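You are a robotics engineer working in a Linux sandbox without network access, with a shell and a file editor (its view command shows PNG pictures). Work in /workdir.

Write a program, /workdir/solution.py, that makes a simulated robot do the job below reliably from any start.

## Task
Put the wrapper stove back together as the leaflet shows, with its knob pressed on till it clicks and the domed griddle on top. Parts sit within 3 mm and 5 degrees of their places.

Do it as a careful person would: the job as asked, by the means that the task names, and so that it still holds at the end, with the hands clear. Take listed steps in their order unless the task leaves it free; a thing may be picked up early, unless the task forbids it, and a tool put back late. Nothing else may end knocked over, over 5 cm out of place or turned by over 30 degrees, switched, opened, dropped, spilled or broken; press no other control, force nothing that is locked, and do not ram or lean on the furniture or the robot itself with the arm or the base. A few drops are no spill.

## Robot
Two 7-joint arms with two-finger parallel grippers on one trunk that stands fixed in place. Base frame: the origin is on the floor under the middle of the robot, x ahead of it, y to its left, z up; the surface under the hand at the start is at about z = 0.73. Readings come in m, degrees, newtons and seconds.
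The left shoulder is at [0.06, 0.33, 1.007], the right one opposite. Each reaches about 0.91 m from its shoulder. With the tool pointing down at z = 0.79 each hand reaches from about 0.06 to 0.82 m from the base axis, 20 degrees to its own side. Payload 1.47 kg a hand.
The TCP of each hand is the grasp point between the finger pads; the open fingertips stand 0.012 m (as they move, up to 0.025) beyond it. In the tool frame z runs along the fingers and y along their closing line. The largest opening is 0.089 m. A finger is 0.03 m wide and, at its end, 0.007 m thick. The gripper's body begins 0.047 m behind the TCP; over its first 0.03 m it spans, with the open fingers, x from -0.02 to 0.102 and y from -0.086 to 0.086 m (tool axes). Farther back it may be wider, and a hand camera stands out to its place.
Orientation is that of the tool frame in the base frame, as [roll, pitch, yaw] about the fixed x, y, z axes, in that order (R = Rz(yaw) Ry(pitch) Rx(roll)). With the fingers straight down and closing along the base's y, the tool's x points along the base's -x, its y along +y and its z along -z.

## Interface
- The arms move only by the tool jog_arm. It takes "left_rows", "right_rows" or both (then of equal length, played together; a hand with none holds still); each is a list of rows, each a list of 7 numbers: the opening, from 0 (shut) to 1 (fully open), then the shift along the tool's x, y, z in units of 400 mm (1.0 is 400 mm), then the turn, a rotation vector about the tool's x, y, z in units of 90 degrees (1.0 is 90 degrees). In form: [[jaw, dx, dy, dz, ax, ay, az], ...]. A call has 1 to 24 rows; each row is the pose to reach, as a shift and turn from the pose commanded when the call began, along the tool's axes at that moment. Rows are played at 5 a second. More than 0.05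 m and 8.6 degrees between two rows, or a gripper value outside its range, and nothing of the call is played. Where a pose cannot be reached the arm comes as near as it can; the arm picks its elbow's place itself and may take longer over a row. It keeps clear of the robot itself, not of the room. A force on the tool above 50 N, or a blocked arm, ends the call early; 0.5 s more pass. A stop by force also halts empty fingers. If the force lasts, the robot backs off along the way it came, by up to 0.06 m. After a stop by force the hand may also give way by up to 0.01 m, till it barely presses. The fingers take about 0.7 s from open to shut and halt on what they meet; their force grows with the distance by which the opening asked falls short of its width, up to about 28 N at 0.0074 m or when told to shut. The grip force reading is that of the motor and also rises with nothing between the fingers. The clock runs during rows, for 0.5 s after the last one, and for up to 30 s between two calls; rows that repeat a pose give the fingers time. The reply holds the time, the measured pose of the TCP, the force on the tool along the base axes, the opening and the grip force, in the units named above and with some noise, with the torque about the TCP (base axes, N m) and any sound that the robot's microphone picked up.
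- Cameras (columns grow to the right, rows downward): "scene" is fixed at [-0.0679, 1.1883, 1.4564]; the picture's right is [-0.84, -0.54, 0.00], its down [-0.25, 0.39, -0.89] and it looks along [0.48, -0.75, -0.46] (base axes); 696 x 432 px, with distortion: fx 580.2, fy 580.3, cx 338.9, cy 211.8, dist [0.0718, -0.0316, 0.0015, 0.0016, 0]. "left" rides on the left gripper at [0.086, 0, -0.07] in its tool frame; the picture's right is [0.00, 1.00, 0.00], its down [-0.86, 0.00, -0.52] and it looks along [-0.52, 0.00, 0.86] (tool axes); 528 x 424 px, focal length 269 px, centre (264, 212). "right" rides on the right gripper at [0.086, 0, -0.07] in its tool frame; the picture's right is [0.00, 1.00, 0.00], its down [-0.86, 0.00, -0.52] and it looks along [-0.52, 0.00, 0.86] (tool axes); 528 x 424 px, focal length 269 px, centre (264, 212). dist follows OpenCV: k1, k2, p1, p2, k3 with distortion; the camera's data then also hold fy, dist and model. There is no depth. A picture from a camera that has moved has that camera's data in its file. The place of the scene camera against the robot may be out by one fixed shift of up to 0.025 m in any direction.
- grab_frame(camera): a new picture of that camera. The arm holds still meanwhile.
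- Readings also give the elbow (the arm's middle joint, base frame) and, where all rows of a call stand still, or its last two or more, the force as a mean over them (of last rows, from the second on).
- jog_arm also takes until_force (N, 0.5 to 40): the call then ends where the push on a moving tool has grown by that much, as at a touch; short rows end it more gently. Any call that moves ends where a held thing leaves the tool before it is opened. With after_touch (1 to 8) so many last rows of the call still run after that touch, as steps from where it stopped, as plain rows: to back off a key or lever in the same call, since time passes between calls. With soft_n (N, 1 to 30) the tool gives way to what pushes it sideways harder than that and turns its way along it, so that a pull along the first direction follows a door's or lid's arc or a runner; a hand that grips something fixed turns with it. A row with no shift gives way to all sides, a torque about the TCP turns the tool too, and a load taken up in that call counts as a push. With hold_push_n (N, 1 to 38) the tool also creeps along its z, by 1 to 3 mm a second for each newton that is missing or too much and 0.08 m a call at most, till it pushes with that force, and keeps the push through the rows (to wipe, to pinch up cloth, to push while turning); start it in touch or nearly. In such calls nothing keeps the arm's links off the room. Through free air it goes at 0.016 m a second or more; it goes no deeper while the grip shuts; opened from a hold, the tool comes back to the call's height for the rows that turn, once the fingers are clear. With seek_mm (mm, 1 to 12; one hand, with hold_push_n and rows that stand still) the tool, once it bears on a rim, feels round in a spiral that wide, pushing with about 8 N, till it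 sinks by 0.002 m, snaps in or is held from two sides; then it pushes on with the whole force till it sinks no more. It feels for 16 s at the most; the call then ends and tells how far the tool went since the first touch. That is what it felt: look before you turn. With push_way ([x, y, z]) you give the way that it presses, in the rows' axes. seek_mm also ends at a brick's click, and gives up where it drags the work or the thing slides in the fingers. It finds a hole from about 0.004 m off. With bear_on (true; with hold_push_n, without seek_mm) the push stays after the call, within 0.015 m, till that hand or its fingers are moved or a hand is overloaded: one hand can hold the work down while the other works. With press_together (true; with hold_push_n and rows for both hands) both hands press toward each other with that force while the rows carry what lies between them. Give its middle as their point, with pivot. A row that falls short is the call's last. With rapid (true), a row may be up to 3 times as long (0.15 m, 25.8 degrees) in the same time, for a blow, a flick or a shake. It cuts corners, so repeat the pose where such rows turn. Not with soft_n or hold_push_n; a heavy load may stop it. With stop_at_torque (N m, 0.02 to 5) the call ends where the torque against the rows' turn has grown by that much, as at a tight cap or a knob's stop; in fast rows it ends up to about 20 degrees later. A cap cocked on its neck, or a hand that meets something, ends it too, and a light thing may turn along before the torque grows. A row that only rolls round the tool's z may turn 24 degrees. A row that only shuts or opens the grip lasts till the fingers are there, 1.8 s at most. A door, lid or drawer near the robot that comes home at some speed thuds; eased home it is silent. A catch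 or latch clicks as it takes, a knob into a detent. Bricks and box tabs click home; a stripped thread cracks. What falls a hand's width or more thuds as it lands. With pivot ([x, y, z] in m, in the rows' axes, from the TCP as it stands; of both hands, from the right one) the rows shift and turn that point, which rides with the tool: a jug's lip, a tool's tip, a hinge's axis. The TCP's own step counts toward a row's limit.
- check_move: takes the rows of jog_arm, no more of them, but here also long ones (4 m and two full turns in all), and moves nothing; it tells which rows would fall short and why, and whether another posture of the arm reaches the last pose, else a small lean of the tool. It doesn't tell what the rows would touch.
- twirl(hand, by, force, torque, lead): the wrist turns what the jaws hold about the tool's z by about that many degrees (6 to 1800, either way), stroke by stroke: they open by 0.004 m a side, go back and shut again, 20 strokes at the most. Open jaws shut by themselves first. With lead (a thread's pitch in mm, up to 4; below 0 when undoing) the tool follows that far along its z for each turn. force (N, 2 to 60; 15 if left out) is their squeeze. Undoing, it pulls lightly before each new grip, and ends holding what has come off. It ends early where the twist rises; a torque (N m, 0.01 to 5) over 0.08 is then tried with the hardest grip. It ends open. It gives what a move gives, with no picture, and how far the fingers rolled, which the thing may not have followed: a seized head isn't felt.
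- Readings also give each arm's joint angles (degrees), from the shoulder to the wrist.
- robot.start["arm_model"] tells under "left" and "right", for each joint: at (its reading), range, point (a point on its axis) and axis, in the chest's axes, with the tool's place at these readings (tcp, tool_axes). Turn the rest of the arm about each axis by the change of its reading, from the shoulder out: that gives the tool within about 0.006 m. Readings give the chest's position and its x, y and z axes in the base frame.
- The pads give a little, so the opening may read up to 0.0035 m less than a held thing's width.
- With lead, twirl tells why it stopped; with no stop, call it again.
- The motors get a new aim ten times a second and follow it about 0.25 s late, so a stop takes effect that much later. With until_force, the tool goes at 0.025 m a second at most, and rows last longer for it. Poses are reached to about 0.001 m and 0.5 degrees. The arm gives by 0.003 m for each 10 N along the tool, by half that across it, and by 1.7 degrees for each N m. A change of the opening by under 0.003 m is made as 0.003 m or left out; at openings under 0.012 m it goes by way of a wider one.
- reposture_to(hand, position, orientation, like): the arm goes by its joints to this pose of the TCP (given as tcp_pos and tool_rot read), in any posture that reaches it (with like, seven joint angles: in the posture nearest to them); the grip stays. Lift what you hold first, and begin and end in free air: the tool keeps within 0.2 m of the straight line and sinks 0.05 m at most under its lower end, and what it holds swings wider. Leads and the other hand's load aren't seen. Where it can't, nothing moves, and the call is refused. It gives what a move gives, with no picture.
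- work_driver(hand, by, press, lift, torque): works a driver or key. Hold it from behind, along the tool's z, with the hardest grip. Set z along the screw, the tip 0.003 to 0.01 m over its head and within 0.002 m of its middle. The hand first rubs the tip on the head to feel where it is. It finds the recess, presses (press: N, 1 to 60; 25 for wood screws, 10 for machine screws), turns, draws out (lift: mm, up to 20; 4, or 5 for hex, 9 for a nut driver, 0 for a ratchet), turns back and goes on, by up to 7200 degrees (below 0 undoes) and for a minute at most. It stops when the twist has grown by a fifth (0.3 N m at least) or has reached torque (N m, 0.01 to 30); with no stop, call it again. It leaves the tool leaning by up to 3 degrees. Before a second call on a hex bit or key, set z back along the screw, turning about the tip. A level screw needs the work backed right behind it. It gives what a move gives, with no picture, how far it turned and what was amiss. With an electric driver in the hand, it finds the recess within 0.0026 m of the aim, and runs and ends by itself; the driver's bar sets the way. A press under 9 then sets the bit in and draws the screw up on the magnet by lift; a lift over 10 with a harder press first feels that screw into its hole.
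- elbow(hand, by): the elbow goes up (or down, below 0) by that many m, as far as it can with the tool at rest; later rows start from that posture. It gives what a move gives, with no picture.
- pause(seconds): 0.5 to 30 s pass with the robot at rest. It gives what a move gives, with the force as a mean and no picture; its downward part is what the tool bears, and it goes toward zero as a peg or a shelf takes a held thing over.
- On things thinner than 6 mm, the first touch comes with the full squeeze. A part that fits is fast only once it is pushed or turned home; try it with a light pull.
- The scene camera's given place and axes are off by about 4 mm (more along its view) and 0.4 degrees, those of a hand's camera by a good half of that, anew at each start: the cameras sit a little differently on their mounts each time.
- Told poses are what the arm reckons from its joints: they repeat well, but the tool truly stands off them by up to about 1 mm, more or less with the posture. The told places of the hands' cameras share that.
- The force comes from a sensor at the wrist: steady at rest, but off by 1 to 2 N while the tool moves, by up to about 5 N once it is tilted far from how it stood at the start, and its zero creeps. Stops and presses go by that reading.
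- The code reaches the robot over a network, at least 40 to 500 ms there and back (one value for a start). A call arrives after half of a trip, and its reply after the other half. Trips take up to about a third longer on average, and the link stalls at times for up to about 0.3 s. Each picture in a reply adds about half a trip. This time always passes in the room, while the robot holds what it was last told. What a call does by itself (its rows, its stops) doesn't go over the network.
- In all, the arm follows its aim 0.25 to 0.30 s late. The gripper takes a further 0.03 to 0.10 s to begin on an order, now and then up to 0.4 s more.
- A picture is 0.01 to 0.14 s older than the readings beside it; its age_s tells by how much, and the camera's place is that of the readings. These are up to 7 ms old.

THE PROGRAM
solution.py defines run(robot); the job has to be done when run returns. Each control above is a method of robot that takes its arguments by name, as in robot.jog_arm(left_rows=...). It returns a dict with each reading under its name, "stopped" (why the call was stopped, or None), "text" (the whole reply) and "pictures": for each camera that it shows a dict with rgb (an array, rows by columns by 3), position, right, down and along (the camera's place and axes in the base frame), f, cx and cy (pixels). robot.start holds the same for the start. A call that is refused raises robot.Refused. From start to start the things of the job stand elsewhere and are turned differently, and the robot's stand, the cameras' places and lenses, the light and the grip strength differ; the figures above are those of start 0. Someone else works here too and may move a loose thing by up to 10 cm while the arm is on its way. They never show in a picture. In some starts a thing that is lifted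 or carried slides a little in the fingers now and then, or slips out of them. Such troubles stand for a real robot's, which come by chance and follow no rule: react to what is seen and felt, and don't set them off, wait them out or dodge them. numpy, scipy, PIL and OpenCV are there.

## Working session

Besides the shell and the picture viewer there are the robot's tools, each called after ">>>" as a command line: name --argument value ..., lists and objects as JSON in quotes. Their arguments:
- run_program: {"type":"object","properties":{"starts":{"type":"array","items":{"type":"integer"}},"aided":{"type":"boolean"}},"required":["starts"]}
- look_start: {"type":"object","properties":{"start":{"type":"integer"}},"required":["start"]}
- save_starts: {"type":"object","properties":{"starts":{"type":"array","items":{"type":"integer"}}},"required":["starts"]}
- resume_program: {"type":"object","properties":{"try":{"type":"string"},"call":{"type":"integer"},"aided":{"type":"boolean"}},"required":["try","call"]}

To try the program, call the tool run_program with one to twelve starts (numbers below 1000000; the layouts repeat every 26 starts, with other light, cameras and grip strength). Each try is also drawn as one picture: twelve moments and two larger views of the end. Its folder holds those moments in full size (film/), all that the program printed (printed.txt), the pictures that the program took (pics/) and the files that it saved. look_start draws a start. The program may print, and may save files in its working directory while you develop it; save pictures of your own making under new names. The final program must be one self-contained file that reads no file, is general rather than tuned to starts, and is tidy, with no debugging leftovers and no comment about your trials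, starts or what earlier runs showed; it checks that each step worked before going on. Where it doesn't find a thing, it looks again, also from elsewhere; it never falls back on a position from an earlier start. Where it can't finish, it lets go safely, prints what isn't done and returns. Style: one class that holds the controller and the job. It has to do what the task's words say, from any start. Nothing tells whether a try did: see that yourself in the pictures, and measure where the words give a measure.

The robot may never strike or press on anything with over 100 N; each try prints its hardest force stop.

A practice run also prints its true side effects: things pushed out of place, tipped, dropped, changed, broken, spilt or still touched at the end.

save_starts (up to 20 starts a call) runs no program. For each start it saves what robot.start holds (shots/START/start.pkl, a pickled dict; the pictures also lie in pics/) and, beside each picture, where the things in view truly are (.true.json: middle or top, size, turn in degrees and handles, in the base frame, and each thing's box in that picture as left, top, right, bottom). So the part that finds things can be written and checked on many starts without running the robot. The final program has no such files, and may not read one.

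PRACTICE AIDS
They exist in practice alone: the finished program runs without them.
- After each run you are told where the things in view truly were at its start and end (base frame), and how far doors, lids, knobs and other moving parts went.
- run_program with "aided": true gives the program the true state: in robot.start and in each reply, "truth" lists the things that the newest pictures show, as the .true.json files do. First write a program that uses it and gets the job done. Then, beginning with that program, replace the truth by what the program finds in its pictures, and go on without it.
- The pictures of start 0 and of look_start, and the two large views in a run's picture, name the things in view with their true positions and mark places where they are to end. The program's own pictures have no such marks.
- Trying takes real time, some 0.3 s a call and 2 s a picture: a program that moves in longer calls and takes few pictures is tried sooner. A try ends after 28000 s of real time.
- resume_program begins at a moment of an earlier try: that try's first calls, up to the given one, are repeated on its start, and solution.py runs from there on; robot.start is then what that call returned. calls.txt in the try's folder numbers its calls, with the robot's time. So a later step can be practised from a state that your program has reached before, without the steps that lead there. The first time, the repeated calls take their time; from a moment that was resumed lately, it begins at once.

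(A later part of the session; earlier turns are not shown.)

View /tmp/a.png

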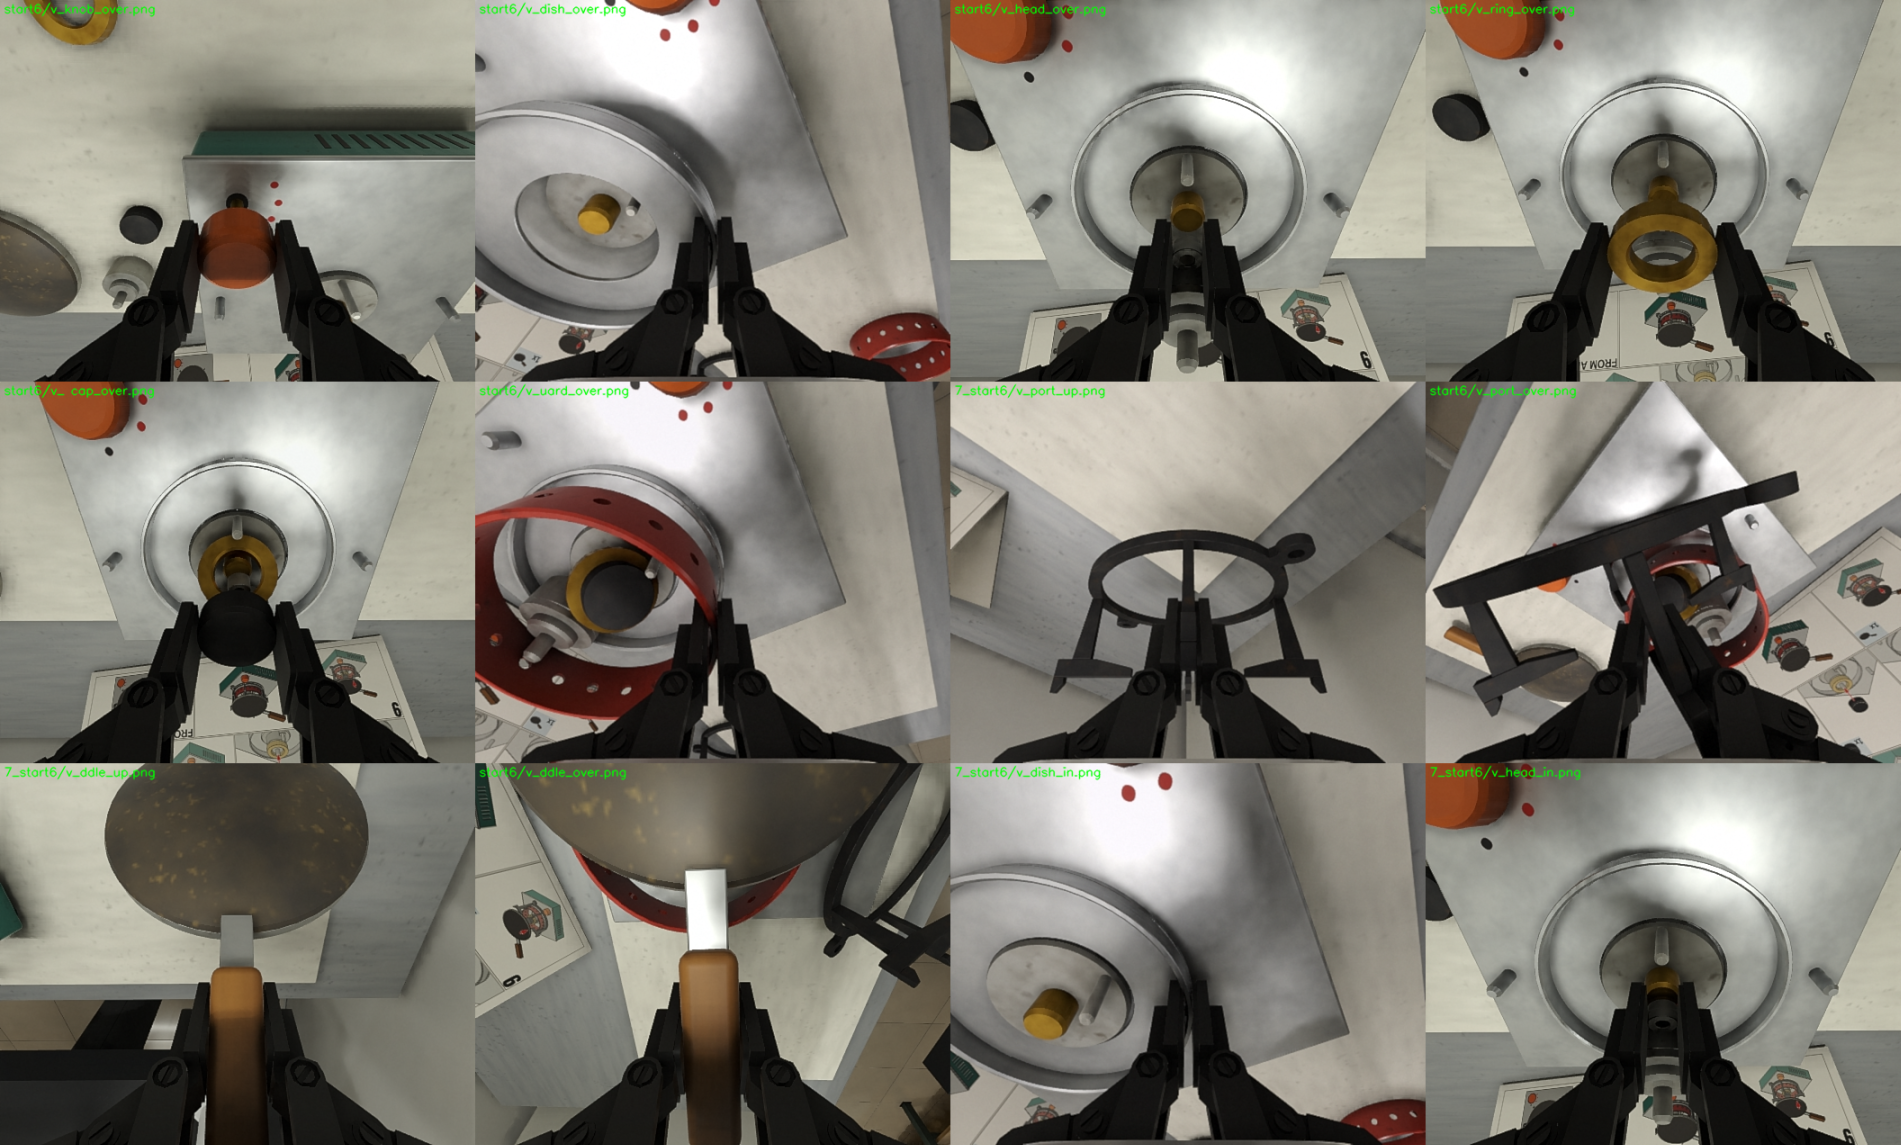

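```bash
cd /workdir; ls; ls dev runs; cat dev/base.py; cat dev/x4.py
```

```text
dev
pics
runs
shots
solution.py
start0
dev:
base.py
dims.py
geo.py
kin.py
mont.py
ph.py
tab.py
x1.py
x2.py
x3.py
x4.py

runs:
002_start1
004_start0
005_start3
006_start17
007_start6
import numpy as np, cv2, pickle
from scipy.spatial.transform import Rotation as Rot

CAM_AT = np.array([0.086, 0.0, -0.07])
def down(yaw=0.0, pitch=0.0, roll=0.0):
    """fingers down; yaw 0: camera on the robot's side. pitch>0 leans the fingers away from the camera side"""
    R0 = np.diag([-1.0, 1.0, -1.0])
    return Rot.from_euler('z', yaw, degrees=True).as_matrix() @ Rot.from_euler('y', -pitch, degrees=True).as_matrix() @ Rot.from_euler('x', roll, degrees=True).as_matrix() @ R0

class B:
    def __init__(s, robot):
        s.r = robot; s.last = robot.start; s.cmd = {}; s.jaw = {}; s.n = 0
        for h in ('left', 'right'):
            s.cmd[h] = s.pose(h); s.jaw[h] = min(1.0, s.last[h + '_grip_width'] / 0.089)
    def pose(s, h):
        return np.array(s.last[h + '_tcp_pos'], float), Rot.from_euler('xyz', s.last[h + '_tool_rot'], degrees=True).as_matrix()
    def truth(s):
        return {t['name']: t for t in s.last.get('truth', [])}
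    def rows(s, h, p, R, jaw, step=0.04, ang=7.5):
        p0, R0 = s.cmd[h]
        d = R0.T @ (np.asarray(p) - p0); w = Rot.from_matrix(R0.T @ R).as_rotvec()
        n = int(max(1, np.ceil(np.linalg.norm(d) / step), np.ceil(np.degrees(np.linalg.norm(w)) / ang)))
        return n, d, w
    def go(s, h, p, R=None, jaw=None, step=0.04, ang=7.5, hold=0, **kw):
        if R is None: R = s.cmd[h][1]
        if jaw is None: jaw = s.jaw[h]
        p = np.asarray(p, float)
        while True:
            n, d, w = s.rows(h, p, R, jaw, step, ang)
            m = min(n, 24 - hold)
            rows = [[jaw, *(d * k / n / 0.4), *(w * k / n / (np.pi / 2))] for k in range(1, m + 1)]
            if m == n: rows += [rows[-1]] * hold
            rows = [[float(v) for v in r] for r in rows]
            p0, R0 = s.cmd[h]
            s.last = s.r.jog_arm(**{h + '_rows': rows}, **kw)
            s.jaw[h] = jaw
            s.cmd[h] = (p0 + R0 @ d * m / n, R0 @ Rot.from_rotvec(w * m / n).as_matrix())
            pm, Rm = s.pose(h)
            if s.last['stopped'] or np.linalg.norm(pm - s.cmd[h][0]) > 0.01:
                print('STOP', h, s.last['stopped'], pm, s.cmd[h][0]); s.cmd[h] = (pm, Rm); return s.last
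            if m == n: return s.last
    def shot(s, cam, name):
        r = s.r.grab_frame(camera=cam); s.last = {**s.last, **r}
        pic = r['pictures'][cam]
        pickle.dump({'pic': pic, 'rd': {k: v for k, v in r.items() if k != 'pictures'}}, open(f'v_{name}.pkl', 'wb'))
        cv2.imwrite(f'v_{name}.png', pic['rgb'][:, :, ::-1])
        return pic
    def view(s, h, target, dist, yaw=0.0, pitch=0.0, up=0.0):
        """camera looks at target; up: degrees the target lies above the picture's middle"""
        R = down(yaw, pitch)
        a = np.radians(31.2 - up)
        along = R @ np.array([-np.sin(a), 0, np.cos(a)])
        return np.asarray(target) - along * dist - R @ CAM_AT, R

SH = {'left': np.array([0.06, 0.33, 1.007]), 'right': np.array([0.06, -0.33, 1.007])}
LU, AU = np.hypot(0.0525, 0.293), np.arctan2(0.0525, 0.293)
LF, AF = np.hypot(0.0775, 0.3425), np.arctan2(0.0775, 0.3425)
def unit(v): return v / np.linalg.norm(v)
def ik(h, p, R):
    z = R[:, 2]; d = p - 0.2468 * z - SH[h]
    u = unit(d - (d @ z) * z)
    for _ in range(8):
        w = d - 0.076 * u
        az = np.arctan2(w[1], w[0]); L = np.linalg.norm(w); Lc = min(L, LU + LF - 1e-6)
        down_ = np.arccos(w[2] / L)
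        a = np.arccos((LU**2 + Lc**2 - LF**2) / (2 * LU * Lc)); b = np.arccos((LF**2 + Lc**2 - LU**2) / (2 * LF * Lc))
        q2 = down_ - a - AU; fo = down_ + b + AF
        f = np.array([np.sin(fo) * np.cos(az), np.sin(fo) * np.sin(az), np.cos(fo)])
        u = unit(f - (f @ z) * z)
    n = np.array([-np.sin(az), np.cos(az), 0]); a6 = unit(np.cross(f, z))
    q5 = np.arctan2(np.cross(n, a6) @ f, n @ a6); q7 = np.arctan2(np.cross(u, R[:, 0]) @ z, u @ R[:, 0])
    s = -1 if h == 'left' else 1
    return np.degrees([s * az, q2, 0, fo - q2, s * q5, np.arccos(f @ z), s * q7]), LU + LF - L

def hop(s, h, p, R):
    p = np.asarray(p, float)
    q, slack = ik(h, p, R)
    if slack < 0.005 or abs(q[6]) > 174:
        print('UNREACH', h, p.round(3), slack, q.round()); return None
    try:
        s.last = s.r.reposture_to(hand=h, position=[float(v) for v in p], orientation=[float(v) for v in Rot.from_matrix(R).as_euler('xyz', degrees=True)], like=[float(v) for v in q])
    except s.r.Refused as e:
        print('REFUSED', e); return None
    s.cmd[h] = (p, R)
    if s.last['stopped']: print('STOP', s.last['stopped']); s.cmd[h] = s.pose(h)
    return s.last
B.hop = hop
def note(s, h, tag=''):
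    pm, Rm = s.pose(h); q, sl = ik(h, pm, Rm)
    print(tag, 't', s.last['t'], 'err', ((pm - s.cmd[h][0]) * 1e3).round(1), np.degrees(Rot.from_matrix(Rm @ s.cmd[h][1].T).as_rotvec()).round(2), 'q', s.last[h + '_joint angles'], 'ik', q.round(), round(sl, 3), 'F', s.last[h + '_contact_force'])
B.note = note
np.set_printoptions(suppress=True, linewidth=200, precision=4)
def tip(w): return 0.012 + np.sqrt(0.055**2 - (0.035465 - (0.089 - w) / 2)**2) - 0.042039
def rad(a): a = np.radians(a); return np.array([np.cos(a), np.sin(a), 0])
def run(robot):
    b = B(robot); T0 = b.truth()
    def short(h):
        t = b.last['text'].split('\n')
        return (b.last[h + '_tcp_pos'], b.last[h + '_contact_force'], b.last[h + '_moment'], b.last[h + '_grip_width'], b.last[h + '_grip_force'], b.last['stopped'], [l for l in t if not l.startswith(('left_', 'right_', 'chest', 't:', 'left joints', 'right joints'))])
    def tr(n):
        t = b.truth().get(n); print('   truth', n, t and (t['centre'], t['yaw'], t['tilt'], t['foot_top_z']))
    def job(h, name, pick, yaw, w, put, yaw2, press=0, lift=0.87):
        "pick, put: fingertip places"
        up = np.array([0, 0, tip(w)]); p = np.array(pick) + up; q = np.array(put) + up
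        dz = lift - 0.738; w0 = min(1, (w + 0.018) / 0.089)
        b.hop(h, [p[0], p[1], 0.93], down(yaw))
        b.go(h, p + [0, 0, 0.06], jaw=1, hold=2); b.shot(h, name[-4:] + '_pre')
        b.go(h, p + [0, 0, 0.06], jaw=w0, hold=2)
        b.go(h, p, step=0.01, hold=2); print(name, 'down', short(h))
        b.go(h, p, jaw=0, hold=4); print(' shut', short(h))
        b.go(h, p + [0, 0, dz], step=0.01, hold=5); print(' up', short(h)); b.shot(h, name[-4:] + '_up'); tr(name)
        az = ik(h, p, down(yaw))[0][6], ik(h, q, down(yaw2))[0][6]; turn = (yaw2 - yaw + 180) % 360 - 180; want = (az[1] - az[0]) * (1 if h == 'left' else -1)
        turn += 360 * round((want - turn) / 360)
        for k in (1, 2, 3):
            b.go(h, p + (np.array([q[0], q[1], p[2]]) - p) * k / 3 + [0, 0, dz], down(yaw + turn * k / 3), step=0.02, ang=5, hold=3); b.note(h, ' over')
        b.go(h, q + [0, 0, 0.03], step=0.01, hold=3); b.shot(h, name[-4:] + '_over'); tr(name)
        b.go(h, q - [0, 0, 0.004], step=0.0015, until_force=5); print(' touch', q, short(h))
        if press:
            b.last = robot.jog_arm(**{h + '_rows': [[0, 0, 0, 0.001 * k / 0.4, 0, 0, 0] for k in range(1, 22)]}, until_force=press); b.cmd[h] = b.pose(h); print(' press', short(h))
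        b.go(h, b.cmd[h][0], hold=3); print(' rest', short(h)); b.shot(h, name[-4:] + '_in'); tr(name)
        b.go(h, b.cmd[h][0], jaw=(w + 0.012) / 0.089, hold=3)
        b.go(h, b.cmd[h][0] + [0, 0, 0.06], step=0.01, hold=2); b.shot(h, name[-4:] + '_done'); tr(name)
        b.go(h, [*b.cmd[h][0][:2], 0.95], jaw=1)
    def xy(n, z): return np.array([*T0[n]['centre'][:2], z])
    s = xy('stove body', 0.804) - [0.01, 0, 0]; c = s + [0.02, 0, 0]
    parkL = lambda: b.hop('left', [0.33, 0.42, 1.0], down(60)); parkR = lambda: b.hop('right', [0.33, -0.36, 1.0], down(-60))
    parkL()
    job('right', 'gas knob', xy('gas knob', 0.742), 0, 0.038, s + [-0.078, -0.078, 0.005], 0, press=30)
    parkR()
    job('left', 'drip dish', xy('drip dish', 0.7435) + 0.067 * rad(150), 60, 0.003, c + [0, 0, 0.0055] + 0.067 * rad(150), 60)
    parkL()
    a = T0['burner head']['yaw']; o = xy('burner head', 0.744) + 0.0075 * rad(a + 90)
    job('right', 'burner head', o, a + 90, 0.048, c + [0, 0, 0.012], 0)
    job('right', 'brass flame ring', xy('brass flame ring', 0.740), 0, 0.052, c + [0, 0, 0.032], 0)
    job('right', 'burner cap', xy('burner cap', 0.741), 0, 0.038, c + [0, 0, 0.044], 0)
    parkR()
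    job('left', 'red wind guard', xy('red wind guard', 0.757) + 0.0625 * rad(150), 60, 0.003, c + [0, 0, 0.022] + 0.0625 * rad(150), 60)
    a = T0['pan support']['yaw']
    job('left', 'pan support', xy('pan support', 0.786) + 0.062 * rad(a + 225), a + 45, 0.006, c + [0, 0, 0.048] + 0.062 * rad(135), -45)
    parkL()
    a = T0['domed wrapper griddle']['yaw']
    job('right', 'domed wrapper griddle', xy('domed wrapper griddle', 0.744) + (0.127 - 0.0525) * rad(a), a, 0.021, c + [0, 0, 0.072] + 0.127 * rad(90), 90, lift=0.895)
    parkR(); b.shot('scene', 'end')
```

```bash
cd /workdir; cat dev/geo.py; cat dev/dims.py; cat dev/ph.py; cat dev/mont.py; cat dev/tab.py
```

```text
import numpy as np, cv2
from scipy.spatial.transform import Rotation as Rot
from scipy.optimize import least_squares
MM=1e-3
def unit(v): return v/np.maximum(np.linalg.norm(v,axis=-1,keepdims=True),1e-12)
def lathe(profile,x=0,y=0,smooth=()):
    "closed (r,z) polygon, counter-clockwise"
    return dict(kind='lathe',at=np.array([x,y,0.])*MM,pts=np.array(profile,float)*MM,smooth=smooth)
def prism(poly,width,yaw=0,y=0):
    "convex (x,z) polygon, counter-clockwise, extruded along y, turned about z"
    return dict(kind='prism',pts=np.array(poly,float)*MM,y=(np.array([-.5,.5])*width+y)*MM,R=Rot.from_euler('z',yaw,degrees=True).as_matrix())
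def box(x0,x1,z0,z1,width,yaw=0,y=0): return prism([(x0,z0),(x1,z0),(x1,z1),(x0,z1)],width,yaw,y)
def peg(r,z0,z1,c,x=0,y=0,cz=None): return lathe([(0,z0),(r,z0),(r,z1-(cz or c)),(r-c,z1),(0,z1)],x,y)
def tube(ri,ro,z0,z1,x=0,y=0): return lathe([(ri,z0),(ro,z0),(ro,z1),(ri,z1)],x,y)
def normals(p):
    d=unit(np.roll(p,-1,0)-p); return np.c_[d[:,1],-d[:,0]]
def contours(model,eye,n=None):
    X=[];T=[];I=[]
    for si,s in enumerate(model):
        p=s['pts'];N=normals(p);out=unit(N+np.roll(N,1,0))*4e-5
        if s['kind']=='lathe':
            for k,((r,z),o) in enumerate(zip(p,out)):
                if r<1e-6 or k in s['smooth']: continue
                m=int(np.clip(round(r/0.01)*16,16,112)); a=(np.arange(m)+.5)*2*np.pi/m
                X.append(s['at']+np.c_[(r+o[0])*np.cos(a),(r+o[0])*np.sin(a),np.full(m,z+o[1])]);T.append(np.c_[-np.sin(a),np.cos(a),0*a]);I.append(np.full(m,si*100+k))
            e=eye-s['at'];d=np.hypot(e[0],e[1]);az=np.arctan2(e[1],e[0])
            for k,(a,b,nn) in enumerate(zip(p,np.roll(p,-1,0),N)):
                if nn[0]>0.97 and a[0]>1e-6 and b[1]-a[1]>0.0035:
                    r=(a[0]+b[0])/2+4e-5;zs=np.linspace(a[1],b[1],8)[1:-1]
                    for sg in(-1,1):
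                        t=az+sg*np.arccos(min(r/d,1)); X.append(s['at']+np.c_[np.full(6,r*np.cos(t)),np.full(6,r*np.sin(t)),zs]);T.append(np.tile([0,0,1.],(6,1)));I.append(np.full(6,si*100+50+k))
        else:
            q=p+out
            for k,(a,b) in enumerate(zip(q,np.roll(q,-1,0))):
                m=int(np.clip(round(np.linalg.norm(b-a)/0.02)*5,3,40)); t=(np.arange(m)[:,None]+.5)/m; l=a+(b-a)*t
                for y in s['y']+[-4e-5,4e-5]:
                    X.append(np.c_[l[:,0],np.full(m,y),l[:,1]]@s['R'].T);T.append(np.tile(unit(np.array([b[0]-a[0],0,b[1]-a[1]])),(m,1))@s['R'].T);I.append(np.full(m,si*100+k))
                m=int(np.clip(round(np.ptp(s['y'])/0.02)*5,1,40)); y=s['y'][0]+np.ptp(s['y'])*(np.arange(m)+.5)/m
                X.append(np.c_[np.full(m,a[0]),y,np.full(m,a[1])]@s['R'].T);T.append(np.tile(s['R'][:,1],(m,1)));I.append(np.full(m,si*100+50+k))
    return np.vstack(X),np.vstack(T),np.concatenate(I)
def hidden(model,P,eye):
    hit=np.zeros(len(P),bool)
    with np.errstate(all='ignore'):
        for s in model:
            p=s['pts']
            if s['kind']=='lathe':
                O=P-s['at'];D=eye-P
                for (r0,z0),(r1,z1) in zip(p,np.roll(p,-1,0)):
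                    if abs(z1-z0)<1e-6:
                        t=(z0-O[:,2])/D[:,2];r=np.hypot(O[:,0]+t*D[:,0],O[:,1]+t*D[:,1])
                        hit|=(t>0)&(t<1)&(r>=min(r0,r1))&(r<=max(r0,r1))
                    elif r0+r1>1e-6:
                        k=(r1-r0)/(z1-z0);ro=r0+k*(O[:,2]-z0);rd=k*D[:,2]
                        a=D[:,0]**2+D[:,1]**2-rd**2;b=O[:,0]*D[:,0]+O[:,1]*D[:,1]-ro*rd;c=O[:,0]**2+O[:,1]**2-ro**2
                        w=np.sqrt(b*b-a*c)
                        for t in((-b-w)/a,(-b+w)/a):
                            z=O[:,2]+t*D[:,2];hit|=(t>0)&(t<1)&(z>=min(z0,z1))&(z<=max(z0,z1))
            else:
                N=normals(p);A=np.r_[np.c_[N[:,0],0*N[:,0],N[:,1]],[[0,-1,0],[0,1,0]]]@s['R'].T
                gap=np.r_[(N*p).sum(1),-s['y'][0],s['y'][1]]-P@A.T;rate=(eye-P)@A.T;t=gap/rate
                hit|=np.where(rate<0,t,0).max(1).clip(0)<np.where(rate>=0,t,1).min(1).clip(None,1)
    return hit
def pose(x,y,z,yaw=0,rx=0,ry=0):
    T=np.eye(4);T[:3,:3]=Rot.from_euler('zxy',[yaw,rx,ry],degrees=True).as_matrix();T[:3,3]=x,y,z;return T
def twist(v):
    T=np.eye(4);T[:3,:3]=Rot.from_rotvec(v[3:]).as_matrix();T[:3,3]=v[:3];return T
def app(T,X): return X@T[:3,:3].T+T[:3,3]
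def campose(p):
    T=np.eye(4);T[:3,:3]=Rot.from_matrix(np.c_[p['right'],p['down'],p['along']]).as_matrix();T[:3,3]=p['position'];return T
def px(p,Xc): return Xc[...,:2]/Xc[...,2:]*p['f']+[p['cx']-.5,p['cy']-.5]
def profiles(img,uv,nrm,R):
    s=np.arange(-R-.5,R+.51,.5);tan=np.c_[-nrm[:,1],nrm[:,0]];acc=0
    for t in(-1,0,1):
        g=(uv[:,None]+nrm[:,None]*s[None,:,None]+t*tan[:,None]).astype('f4')
        acc=acc+cv2.remap(img,g[...,0],g[...,1],cv2.INTER_CUBIC,borderMode=cv2.BORDER_REPLICATE)/3
    d=acc[:,2:]-acc[:,:-2]
    return s[1:-1],np.sqrt((d**2).mean(-1))
def nearest(s,m,sig,thr=3):
    pk=(m[:,1:-1]>m[:,:-2])&(m[:,1:-1]>=m[:,2:])&(m[:,1:-1]>thr)
    off=s[1:-1]+.25*(m[:,:-2]-m[:,2:])/np.minimum(m[:,:-2]-2*m[:,1:-1]+m[:,2:],-1e-6)
    w=pk*np.sqrt(m[:,1:-1])*np.exp(-off.clip(-50,50)**2/2/sig**2);k=w.argmax(1);i=np.arange(len(m))
    return off[i,k],np.where(w[i,k]>0,m[:,1:-1][i,k],0)
import sys; sys.path.insert(0,'dev')
from geo import *; from ph import load; from mont import mont
import json
np.set_printoptions(precision=2,suppress=True,linewidth=180)
def stove(d):
    m=[box(-d['W'],d['W'],d['H']-d['pl'],d['H']-d['dr'],2*d['Wy']),box(-d['Wb'],d['Wb'],d['zb'],d['H']-d['pl'],2*d['Wby']),
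       peg(d['rb'],d['H'],d['hb'],d['cb'],d['bx']),peg(d['rj'],d['hb'],d['hj'],d['cj'],d['bx'],0,d['czj']),peg(d['ri'],d['hb'],d['hi'],d['ci'],d['bx']-d['ix']),
       peg(d['rp'],d['H'],d['hp'],d['cp'],d['bx'],d['py']),peg(d['rp'],d['H'],d['hp'],d['cp'],d['bx'],-d['py']),
       tube(0,d['rc'],d['H'],d['hc'],d['sx'],d['sy']),peg(d['rs'],d['hc'],d['hs'],d['cs'],d['sx'],d['sy'])]
    for a in(0,60,90,120):
        m.append(lathe([(0,d['H']),(d['rd'],d['H']+.2),(0,d['H']+.3)],d['sx']+d['Rd']*np.cos(np.radians(a)),d['sy']+d['Rd']*np.sin(np.radians(a))))
    return m
def head(d): return [tube(0,d['r'],0,d['h']),peg(d['r2'],d['h'],d['h2'],d['c2']),peg(d['r3'],d['h2'],d['h3'],d['c3']),tube(d['ei'],d['eo'],d['e0'],d['e1'],-d['ex'])]
def ring(d): return [tube(d['ri'],d['ro'],0,d['h'])]
def knob(d): return [peg(d['r'],0,d['h'],d['c'],0,0,d['cz'])]
def dish(d): return [lathe([(d['rh'],0),(d['ro'],0),(d['ro'],d['h']),(d['ri'],d['h']),(d['ri2'],d['f']),(d['rh'],d['f'])])]
def sup(d):
    m=[tube(d['ri'],d['ro'],0,d['h'])]+[tube(d['ei'],d['eo'],0,d['eh'],s*d['ex']) for s in(-1,1)]
    for a in(45,135,225,315):
        m+=[prism([(d['p0'],d['h']),(d['p1'],d['h']),(d['p2'],d['a0']),(d['p0'],d['a0'])],d['w'],a),
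            prism([(d['p0'],d['a0']),(d['ao'],d['a0']),(d['ao'],d['a1']),(d['ai'],d['a1']),(d['ai'],d['a2'])],d['w'],a),
            prism([(d['s0'],d['a1']),(d['ao'],d['a1']),(d['ao'],d['top']),(d['s1'],d['top']),(d['s0'],d['s2'])],d['w'],a)]
    return m
def grid(d):
    rs=np.linspace(1,0,6)[1:]
    return [lathe([(0,0),(d['r'],0),(d['r'],d['h'])]+[(d['r']*k,d['h']+(d['top']-d['h'])*(1-k*k)) for k in rs],smooth=(3,4,5,6)),
            box(d['b0'],d['h0'],d['bz0'],d['bz1'],d['bw']),box(d['h0'],d['h1'],d['hz0'],d['hz1'],d['hw'])]
Z=.738;ZSD=1.5
def rad(a): a=np.radians(a); return np.array([np.cos(a),np.sin(a),0])
B={'stove':(stove,dict(W=110,H=66,pl=3,Wb=108,zb=6,rb=35,hb=72,cb=1,bx=20,rj=9,hj=88,cj=1.5,czj=2,ri=3,hi=100,ci=1,ix=31,rp=4,hp=84,cp=1,py=92,rc=7,hc=68,sx=-80,sy=-80,rs=4,hs=84,cs=1,rd=2.3,Rd=26),[.57,-.013,Z,0]),
 'head':(head,dict(r=24,h=24,r2=14.5,h2=32,c2=1.5,r3=4.5,h3=46,c3=1,ei=3.7,eo=8,e0=0,e1=10,ex=31),[.4004,-.1484,Z,-79]),
 'ring':(ring,dict(ri=15,ro=26,h=11),[.552,-.237,Z,0]),
 'cap':(knob,dict(r=19,h=16,c=2,cz=2),[.655,-.245,Z,0]),
 'dish':(dish,dict(rh=36,ro=68,h=16,ri=65,ri2=65,f=2),[.425,.247,Z,0]),
 'guard':(ring,dict(ri=61,ro=64,h=36),[.456,.405,Z,0]),
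 'sup':(sup,dict(ri=70,ro=79,h=10,ei=5,eo=11,eh=10,ex=92,p0=71,p1=79,p2=86,a0=54,a1=66,a2=61,ai=42,ao=96,w=6,s0=87,s1=92,s2=70,top=78),[.629,.243,Z,-92]),
 'grid':(grid,dict(r=85,h=8,top=28,b0=80,h0=108,h1=190,bz0=12,bz1=16,bw=16,hz0=8,hz1=24,hw=22),[*(np.array([.577,-.456,Z])-.0525*rad(-69)),-69])}
V={'right':{'stove':'stoveR1 stoveR2 stoveR3 burner1 burner2 burner3 burner4 spindle0 spindle1 spindle2 spindle3 side0','head':'head0 head1 head2 head3','ring':'ring1 ring2 head1','cap':'ring1 ring2','grid':'grid0 grid1 grid2 grid3'},
   'left':{'stove':'stoveL1 stoveL2 stoveL3','sup':'sup1 sup2 sup3 sup4','dish':'dish0 dish1 dish2 dish3','guard':'guard0 guard1 guard2'}}
FING=[box(-18,18,-80,16,30,0,s*58) for s in(-1,1)]+[box(-18,18,-80,-15,60,0,s*70) for s in(-1,1)]
TC=np.eye(4);TC[:3,:3]=np.c_[[0,1,0],[-.856,0,-.517],[-.517,0,.856]];TC[:3,3]=.086,0,-.07
EYE={'right':np.zeros(6),'left':np.zeros(6)}
def prep(n):
    p=load('006',n);p['img']=cv2.GaussianBlur(p['rgb'].astype('f4'),(0,0),.6);p['T']=campose(p);p['n']=n;return p
def solve(name,hands,free,eye=False,sigs=(5,4,3,2,1.5,1,1),perview=0.0004):
    f,d,P=B[name];views=[(h,prep(n)) for h in hands for n in V[h].get(name,'').split()]
    keys=[k for k in d if k in free or free=='all']
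    x=np.r_[P[0]*1e3,P[1]*1e3,P[2]*1e3,P[3],[d[k] for k in keys],[v for h in hands for v in EYE[h]*1e3],np.zeros(3*len(views))];x0=x.copy();nk=4+len(keys);ne=nk+6*len(hands)
    sd=np.r_[3,3,ZSD,3,[3]*len(keys),([3,3,3,5,5,5] if eye else [.001]*6)*len(hands),[perview*1e3]*3*len(views)]
    def geom(x,i):
        h,p=views[i];e=x[nk+6*hands.index(h):][:6]*1e-3
        T=pose(*(x[:3]+x[ne+3*i:][:3])*1e-3,x[3]);C=np.linalg.inv(p['T']@twist(e))@T;return C,np.linalg.inv(C)[:3,3]
    for it,sig in enumerate(sigs):
        m=f({**d,**dict(zip(keys,x[4:nk]))});cor=[]
        for i,(h,p) in enumerate(views):
            C,e=geom(x,i);X,T,I=contours(m,e);Xc=app(C,X);uv=px(p,Xc);t=unit(px(p,app(C,X+T*1e-4))-uv);n=np.c_[-t[:,1],t[:,0]]
            ok=~hidden(m,X,e)&~hidden(FING,app(TC,Xc),TC[:3,3])&(Xc[:,2]>.02)&(uv>4).all(1)&(uv<[523,400]).all(1)
            s,mg=profiles(p['img'],uv,n,int(3*sig));off,st=nearest(s,mg,sig)
            cor.append((ok&(st>0),uv+n*off[:,None],n,np.minimum(st/15,1)**.5,len(X),uv,ok))
        cnt=[len(contours(m,np.ones(3))[0])]
        def res(x):
            m=f({**d,**dict(zip(keys,x[4:nk]))});r=[]
            for i,(h,p) in enumerate(views):
                C,e=geom(x,i);X,_,_=contours(m,e);ok,tg,n,w=cor[i][:4]
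                if len(X)!=len(ok): return None
                r.append((((px(p,app(C,X))-tg)*n).sum(1))[ok])
            return np.concatenate(r)
        r0=res(x);W0=np.concatenate([c[3][c[0]] for c in cor]);J=[]
        for k in range(len(x)):
            dx=np.zeros(len(x));dx[k]=1e-3;r=res(x+dx) if sd[k]>.002 else r0
            if r is None: dx=-dx;r=res(x+dx)
            J.append((r-r0)/dx[k] if r is not None else 0*r0)
        J=np.array(J).T;dx=np.zeros(len(x));sdd=sd.copy()
        if it<2: sdd[4:nk]=.05
        for _ in range(10):
            r=r0+J@dx;w=W0**2/(1+(r/(sig*.5))**2)/1.0
            H=J.T@(J*w[:,None])+np.diag(1/sdd**2);dx=-np.linalg.solve(H,J.T@(w*r0)+(x-x0)/sdd**2)
        x=x+dx
    sg=np.sqrt(np.diag(np.linalg.inv(H)))
    print(name,'pose',x[:4],'med',np.median(abs(r)).round(2),' '.join(f'{k}={v:.1f}'+(f'(±{s:.1f})' if s>.25 else '') for k,v,s in zip(keys,x[4:nk],sg[4:nk])))
    if eye:
        for h in hands: EYE[h]=x[nk+6*hands.index(h):][:6]*1e-3;print(h,EYE[h]*1e3)
        print(x[ne:].reshape(-1,3).T)
    ims=[]
    for (h,p),c in zip(views,cor):
        u=c[5][c[6]]
        if len(u)<5: continue
        lo=u.min(0)-8;hi=u.max(0)+8;k=470/(hi-lo).max();A=np.array([[k,0,-lo[0]*k],[0,k,-lo[1]*k]])
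        im=cv2.warpAffine(p['rgb'][:,:,::-1].copy(),A,(470,470),flags=cv2.INTER_CUBIC)
        for q in u: cv2.circle(im,tuple(int(v) for v in np.round((q-lo)*k)),1,(0,255,0),-1)
        ims.append(im)
    return ims
import numpy as np, cv2, pickle, glob
from mont import mont
np.set_printoptions(precision=4,suppress=True,linewidth=180)
def load(run,n): return pickle.load(open(glob.glob(f'runs/{run}*/v_{n}.pkl')[0],'rb'))['pic']
def proj(p,X):
    d=np.asarray(X)-p['position']; z=d@p['along']
    return np.stack([d@p['right']/z*p['f']+p['cx']-.5,d@p['down']/z*p['f']+p['cy']-.5],-1)
def ray(p,uv):
    d=p['along']+p['right']*(uv[0]+.5-p['cx'])/p['f']+p['down']*(uv[1]+.5-p['cy'])/p['f']; return d/np.linalg.norm(d)
def ortho(p,o,u,v,hu,hv,res,grid=0.01):
    a,b=np.meshgrid(np.arange(-hu,hu,res),np.arange(-hv,hv,res))
    uv=proj(p,np.asarray(o)+a[...,None]*np.asarray(u,float)+b[...,None]*np.asarray(v,float)).astype('f4')
    im=cv2.remap(p['rgb'][:,:,::-1].copy(),uv[...,0],uv[...,1],cv2.INTER_CUBIC)
    im=(255*(im/255.)**0.75).astype('u1')
    if grid:
        for i in range(-int(hu/grid),int(hu/grid)+1):
            for j in range(-int(hv/grid),int(hv/grid)+1):
                c=(int(round((i*grid+hu)/res)),int(round((j*grid+hv)/res)))
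                big=i%5==0 and j%5==0
                cv2.circle(im,c,3 if (i==0 and j==0) else 2 if big else 1,(255,0,0) if not big else (0,0,255),-1)
    return im
def side(p,c,hu,hv,res):
    d=np.asarray(c)-p['position']; u=np.array([d[1],-d[0],0]); u/=np.linalg.norm(u)
    return ortho(p,c,u,[0,0,-1],hu,hv,res)
def tri(ps,uvs):
    A=np.zeros((3,3));b=np.zeros(3)
    for p,uv in zip(ps,uvs):
        d=ray(p,uv);M=np.eye(3)-np.outer(d,d);A+=M;b+=M@p['position']
    return np.linalg.solve(A,b)
import sys,cv2,numpy as np
def mont(files,out,cols=3,scale=1.0,labels=None):
    ims=[cv2.imread(f) if isinstance(f,str) else f for f in files]
    h=max(i.shape[0] for i in ims); w=max(i.shape[1] for i in ims)
    rows=(len(ims)+cols-1)//cols
    M=np.zeros((rows*h,cols*w,3),np.uint8)
    for k,i in enumerate(ims):
        r,c=divmod(k,cols); M[r*h:r*h+i.shape[0],c*w:c*w+i.shape[1]]=i
        lab=labels[k] if labels else (files[k][-22:] if isinstance(files[k],str) else '')
        cv2.putText(M,lab,(c*w+4,r*h+14),cv2.FONT_HERSHEY_SIMPLEX,0.45,(0,255,0),1,cv2.LINE_AA)
    if scale!=1: M=cv2.resize(M,None,fx=scale,fy=scale,interpolation=cv2.INTER_AREA if scale<1 else cv2.INTER_CUBIC)
    cv2.imwrite(out,M)
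if __name__=='__main__':
    mont(sys.argv[4:],sys.argv[1],int(sys.argv[2]),float(sys.argv[3]))
import json,glob,pickle
import numpy as np
T={}
for s in range(40):
    th={}
    for c in ('scene','left','right'):
        for t in json.load(open(f'shots/{s}/pics/000_{c}.true.json'))['things']: th[t['name']]=t
    T[s]=th
names=sorted({n for s in T for n in T[s]})
print(names)
for n in names:
    print('==',n)
    for s in range(28):
        if n in T[s]:
            t=T[s][n]; print(s,t['centre'],t['size'],t['yaw'],t['tilt'],t['foot_top_z'],{k:v for k,v in t.items() if k not in('name','centre','size','yaw','tilt','foot_top_z','box')} or '')
```

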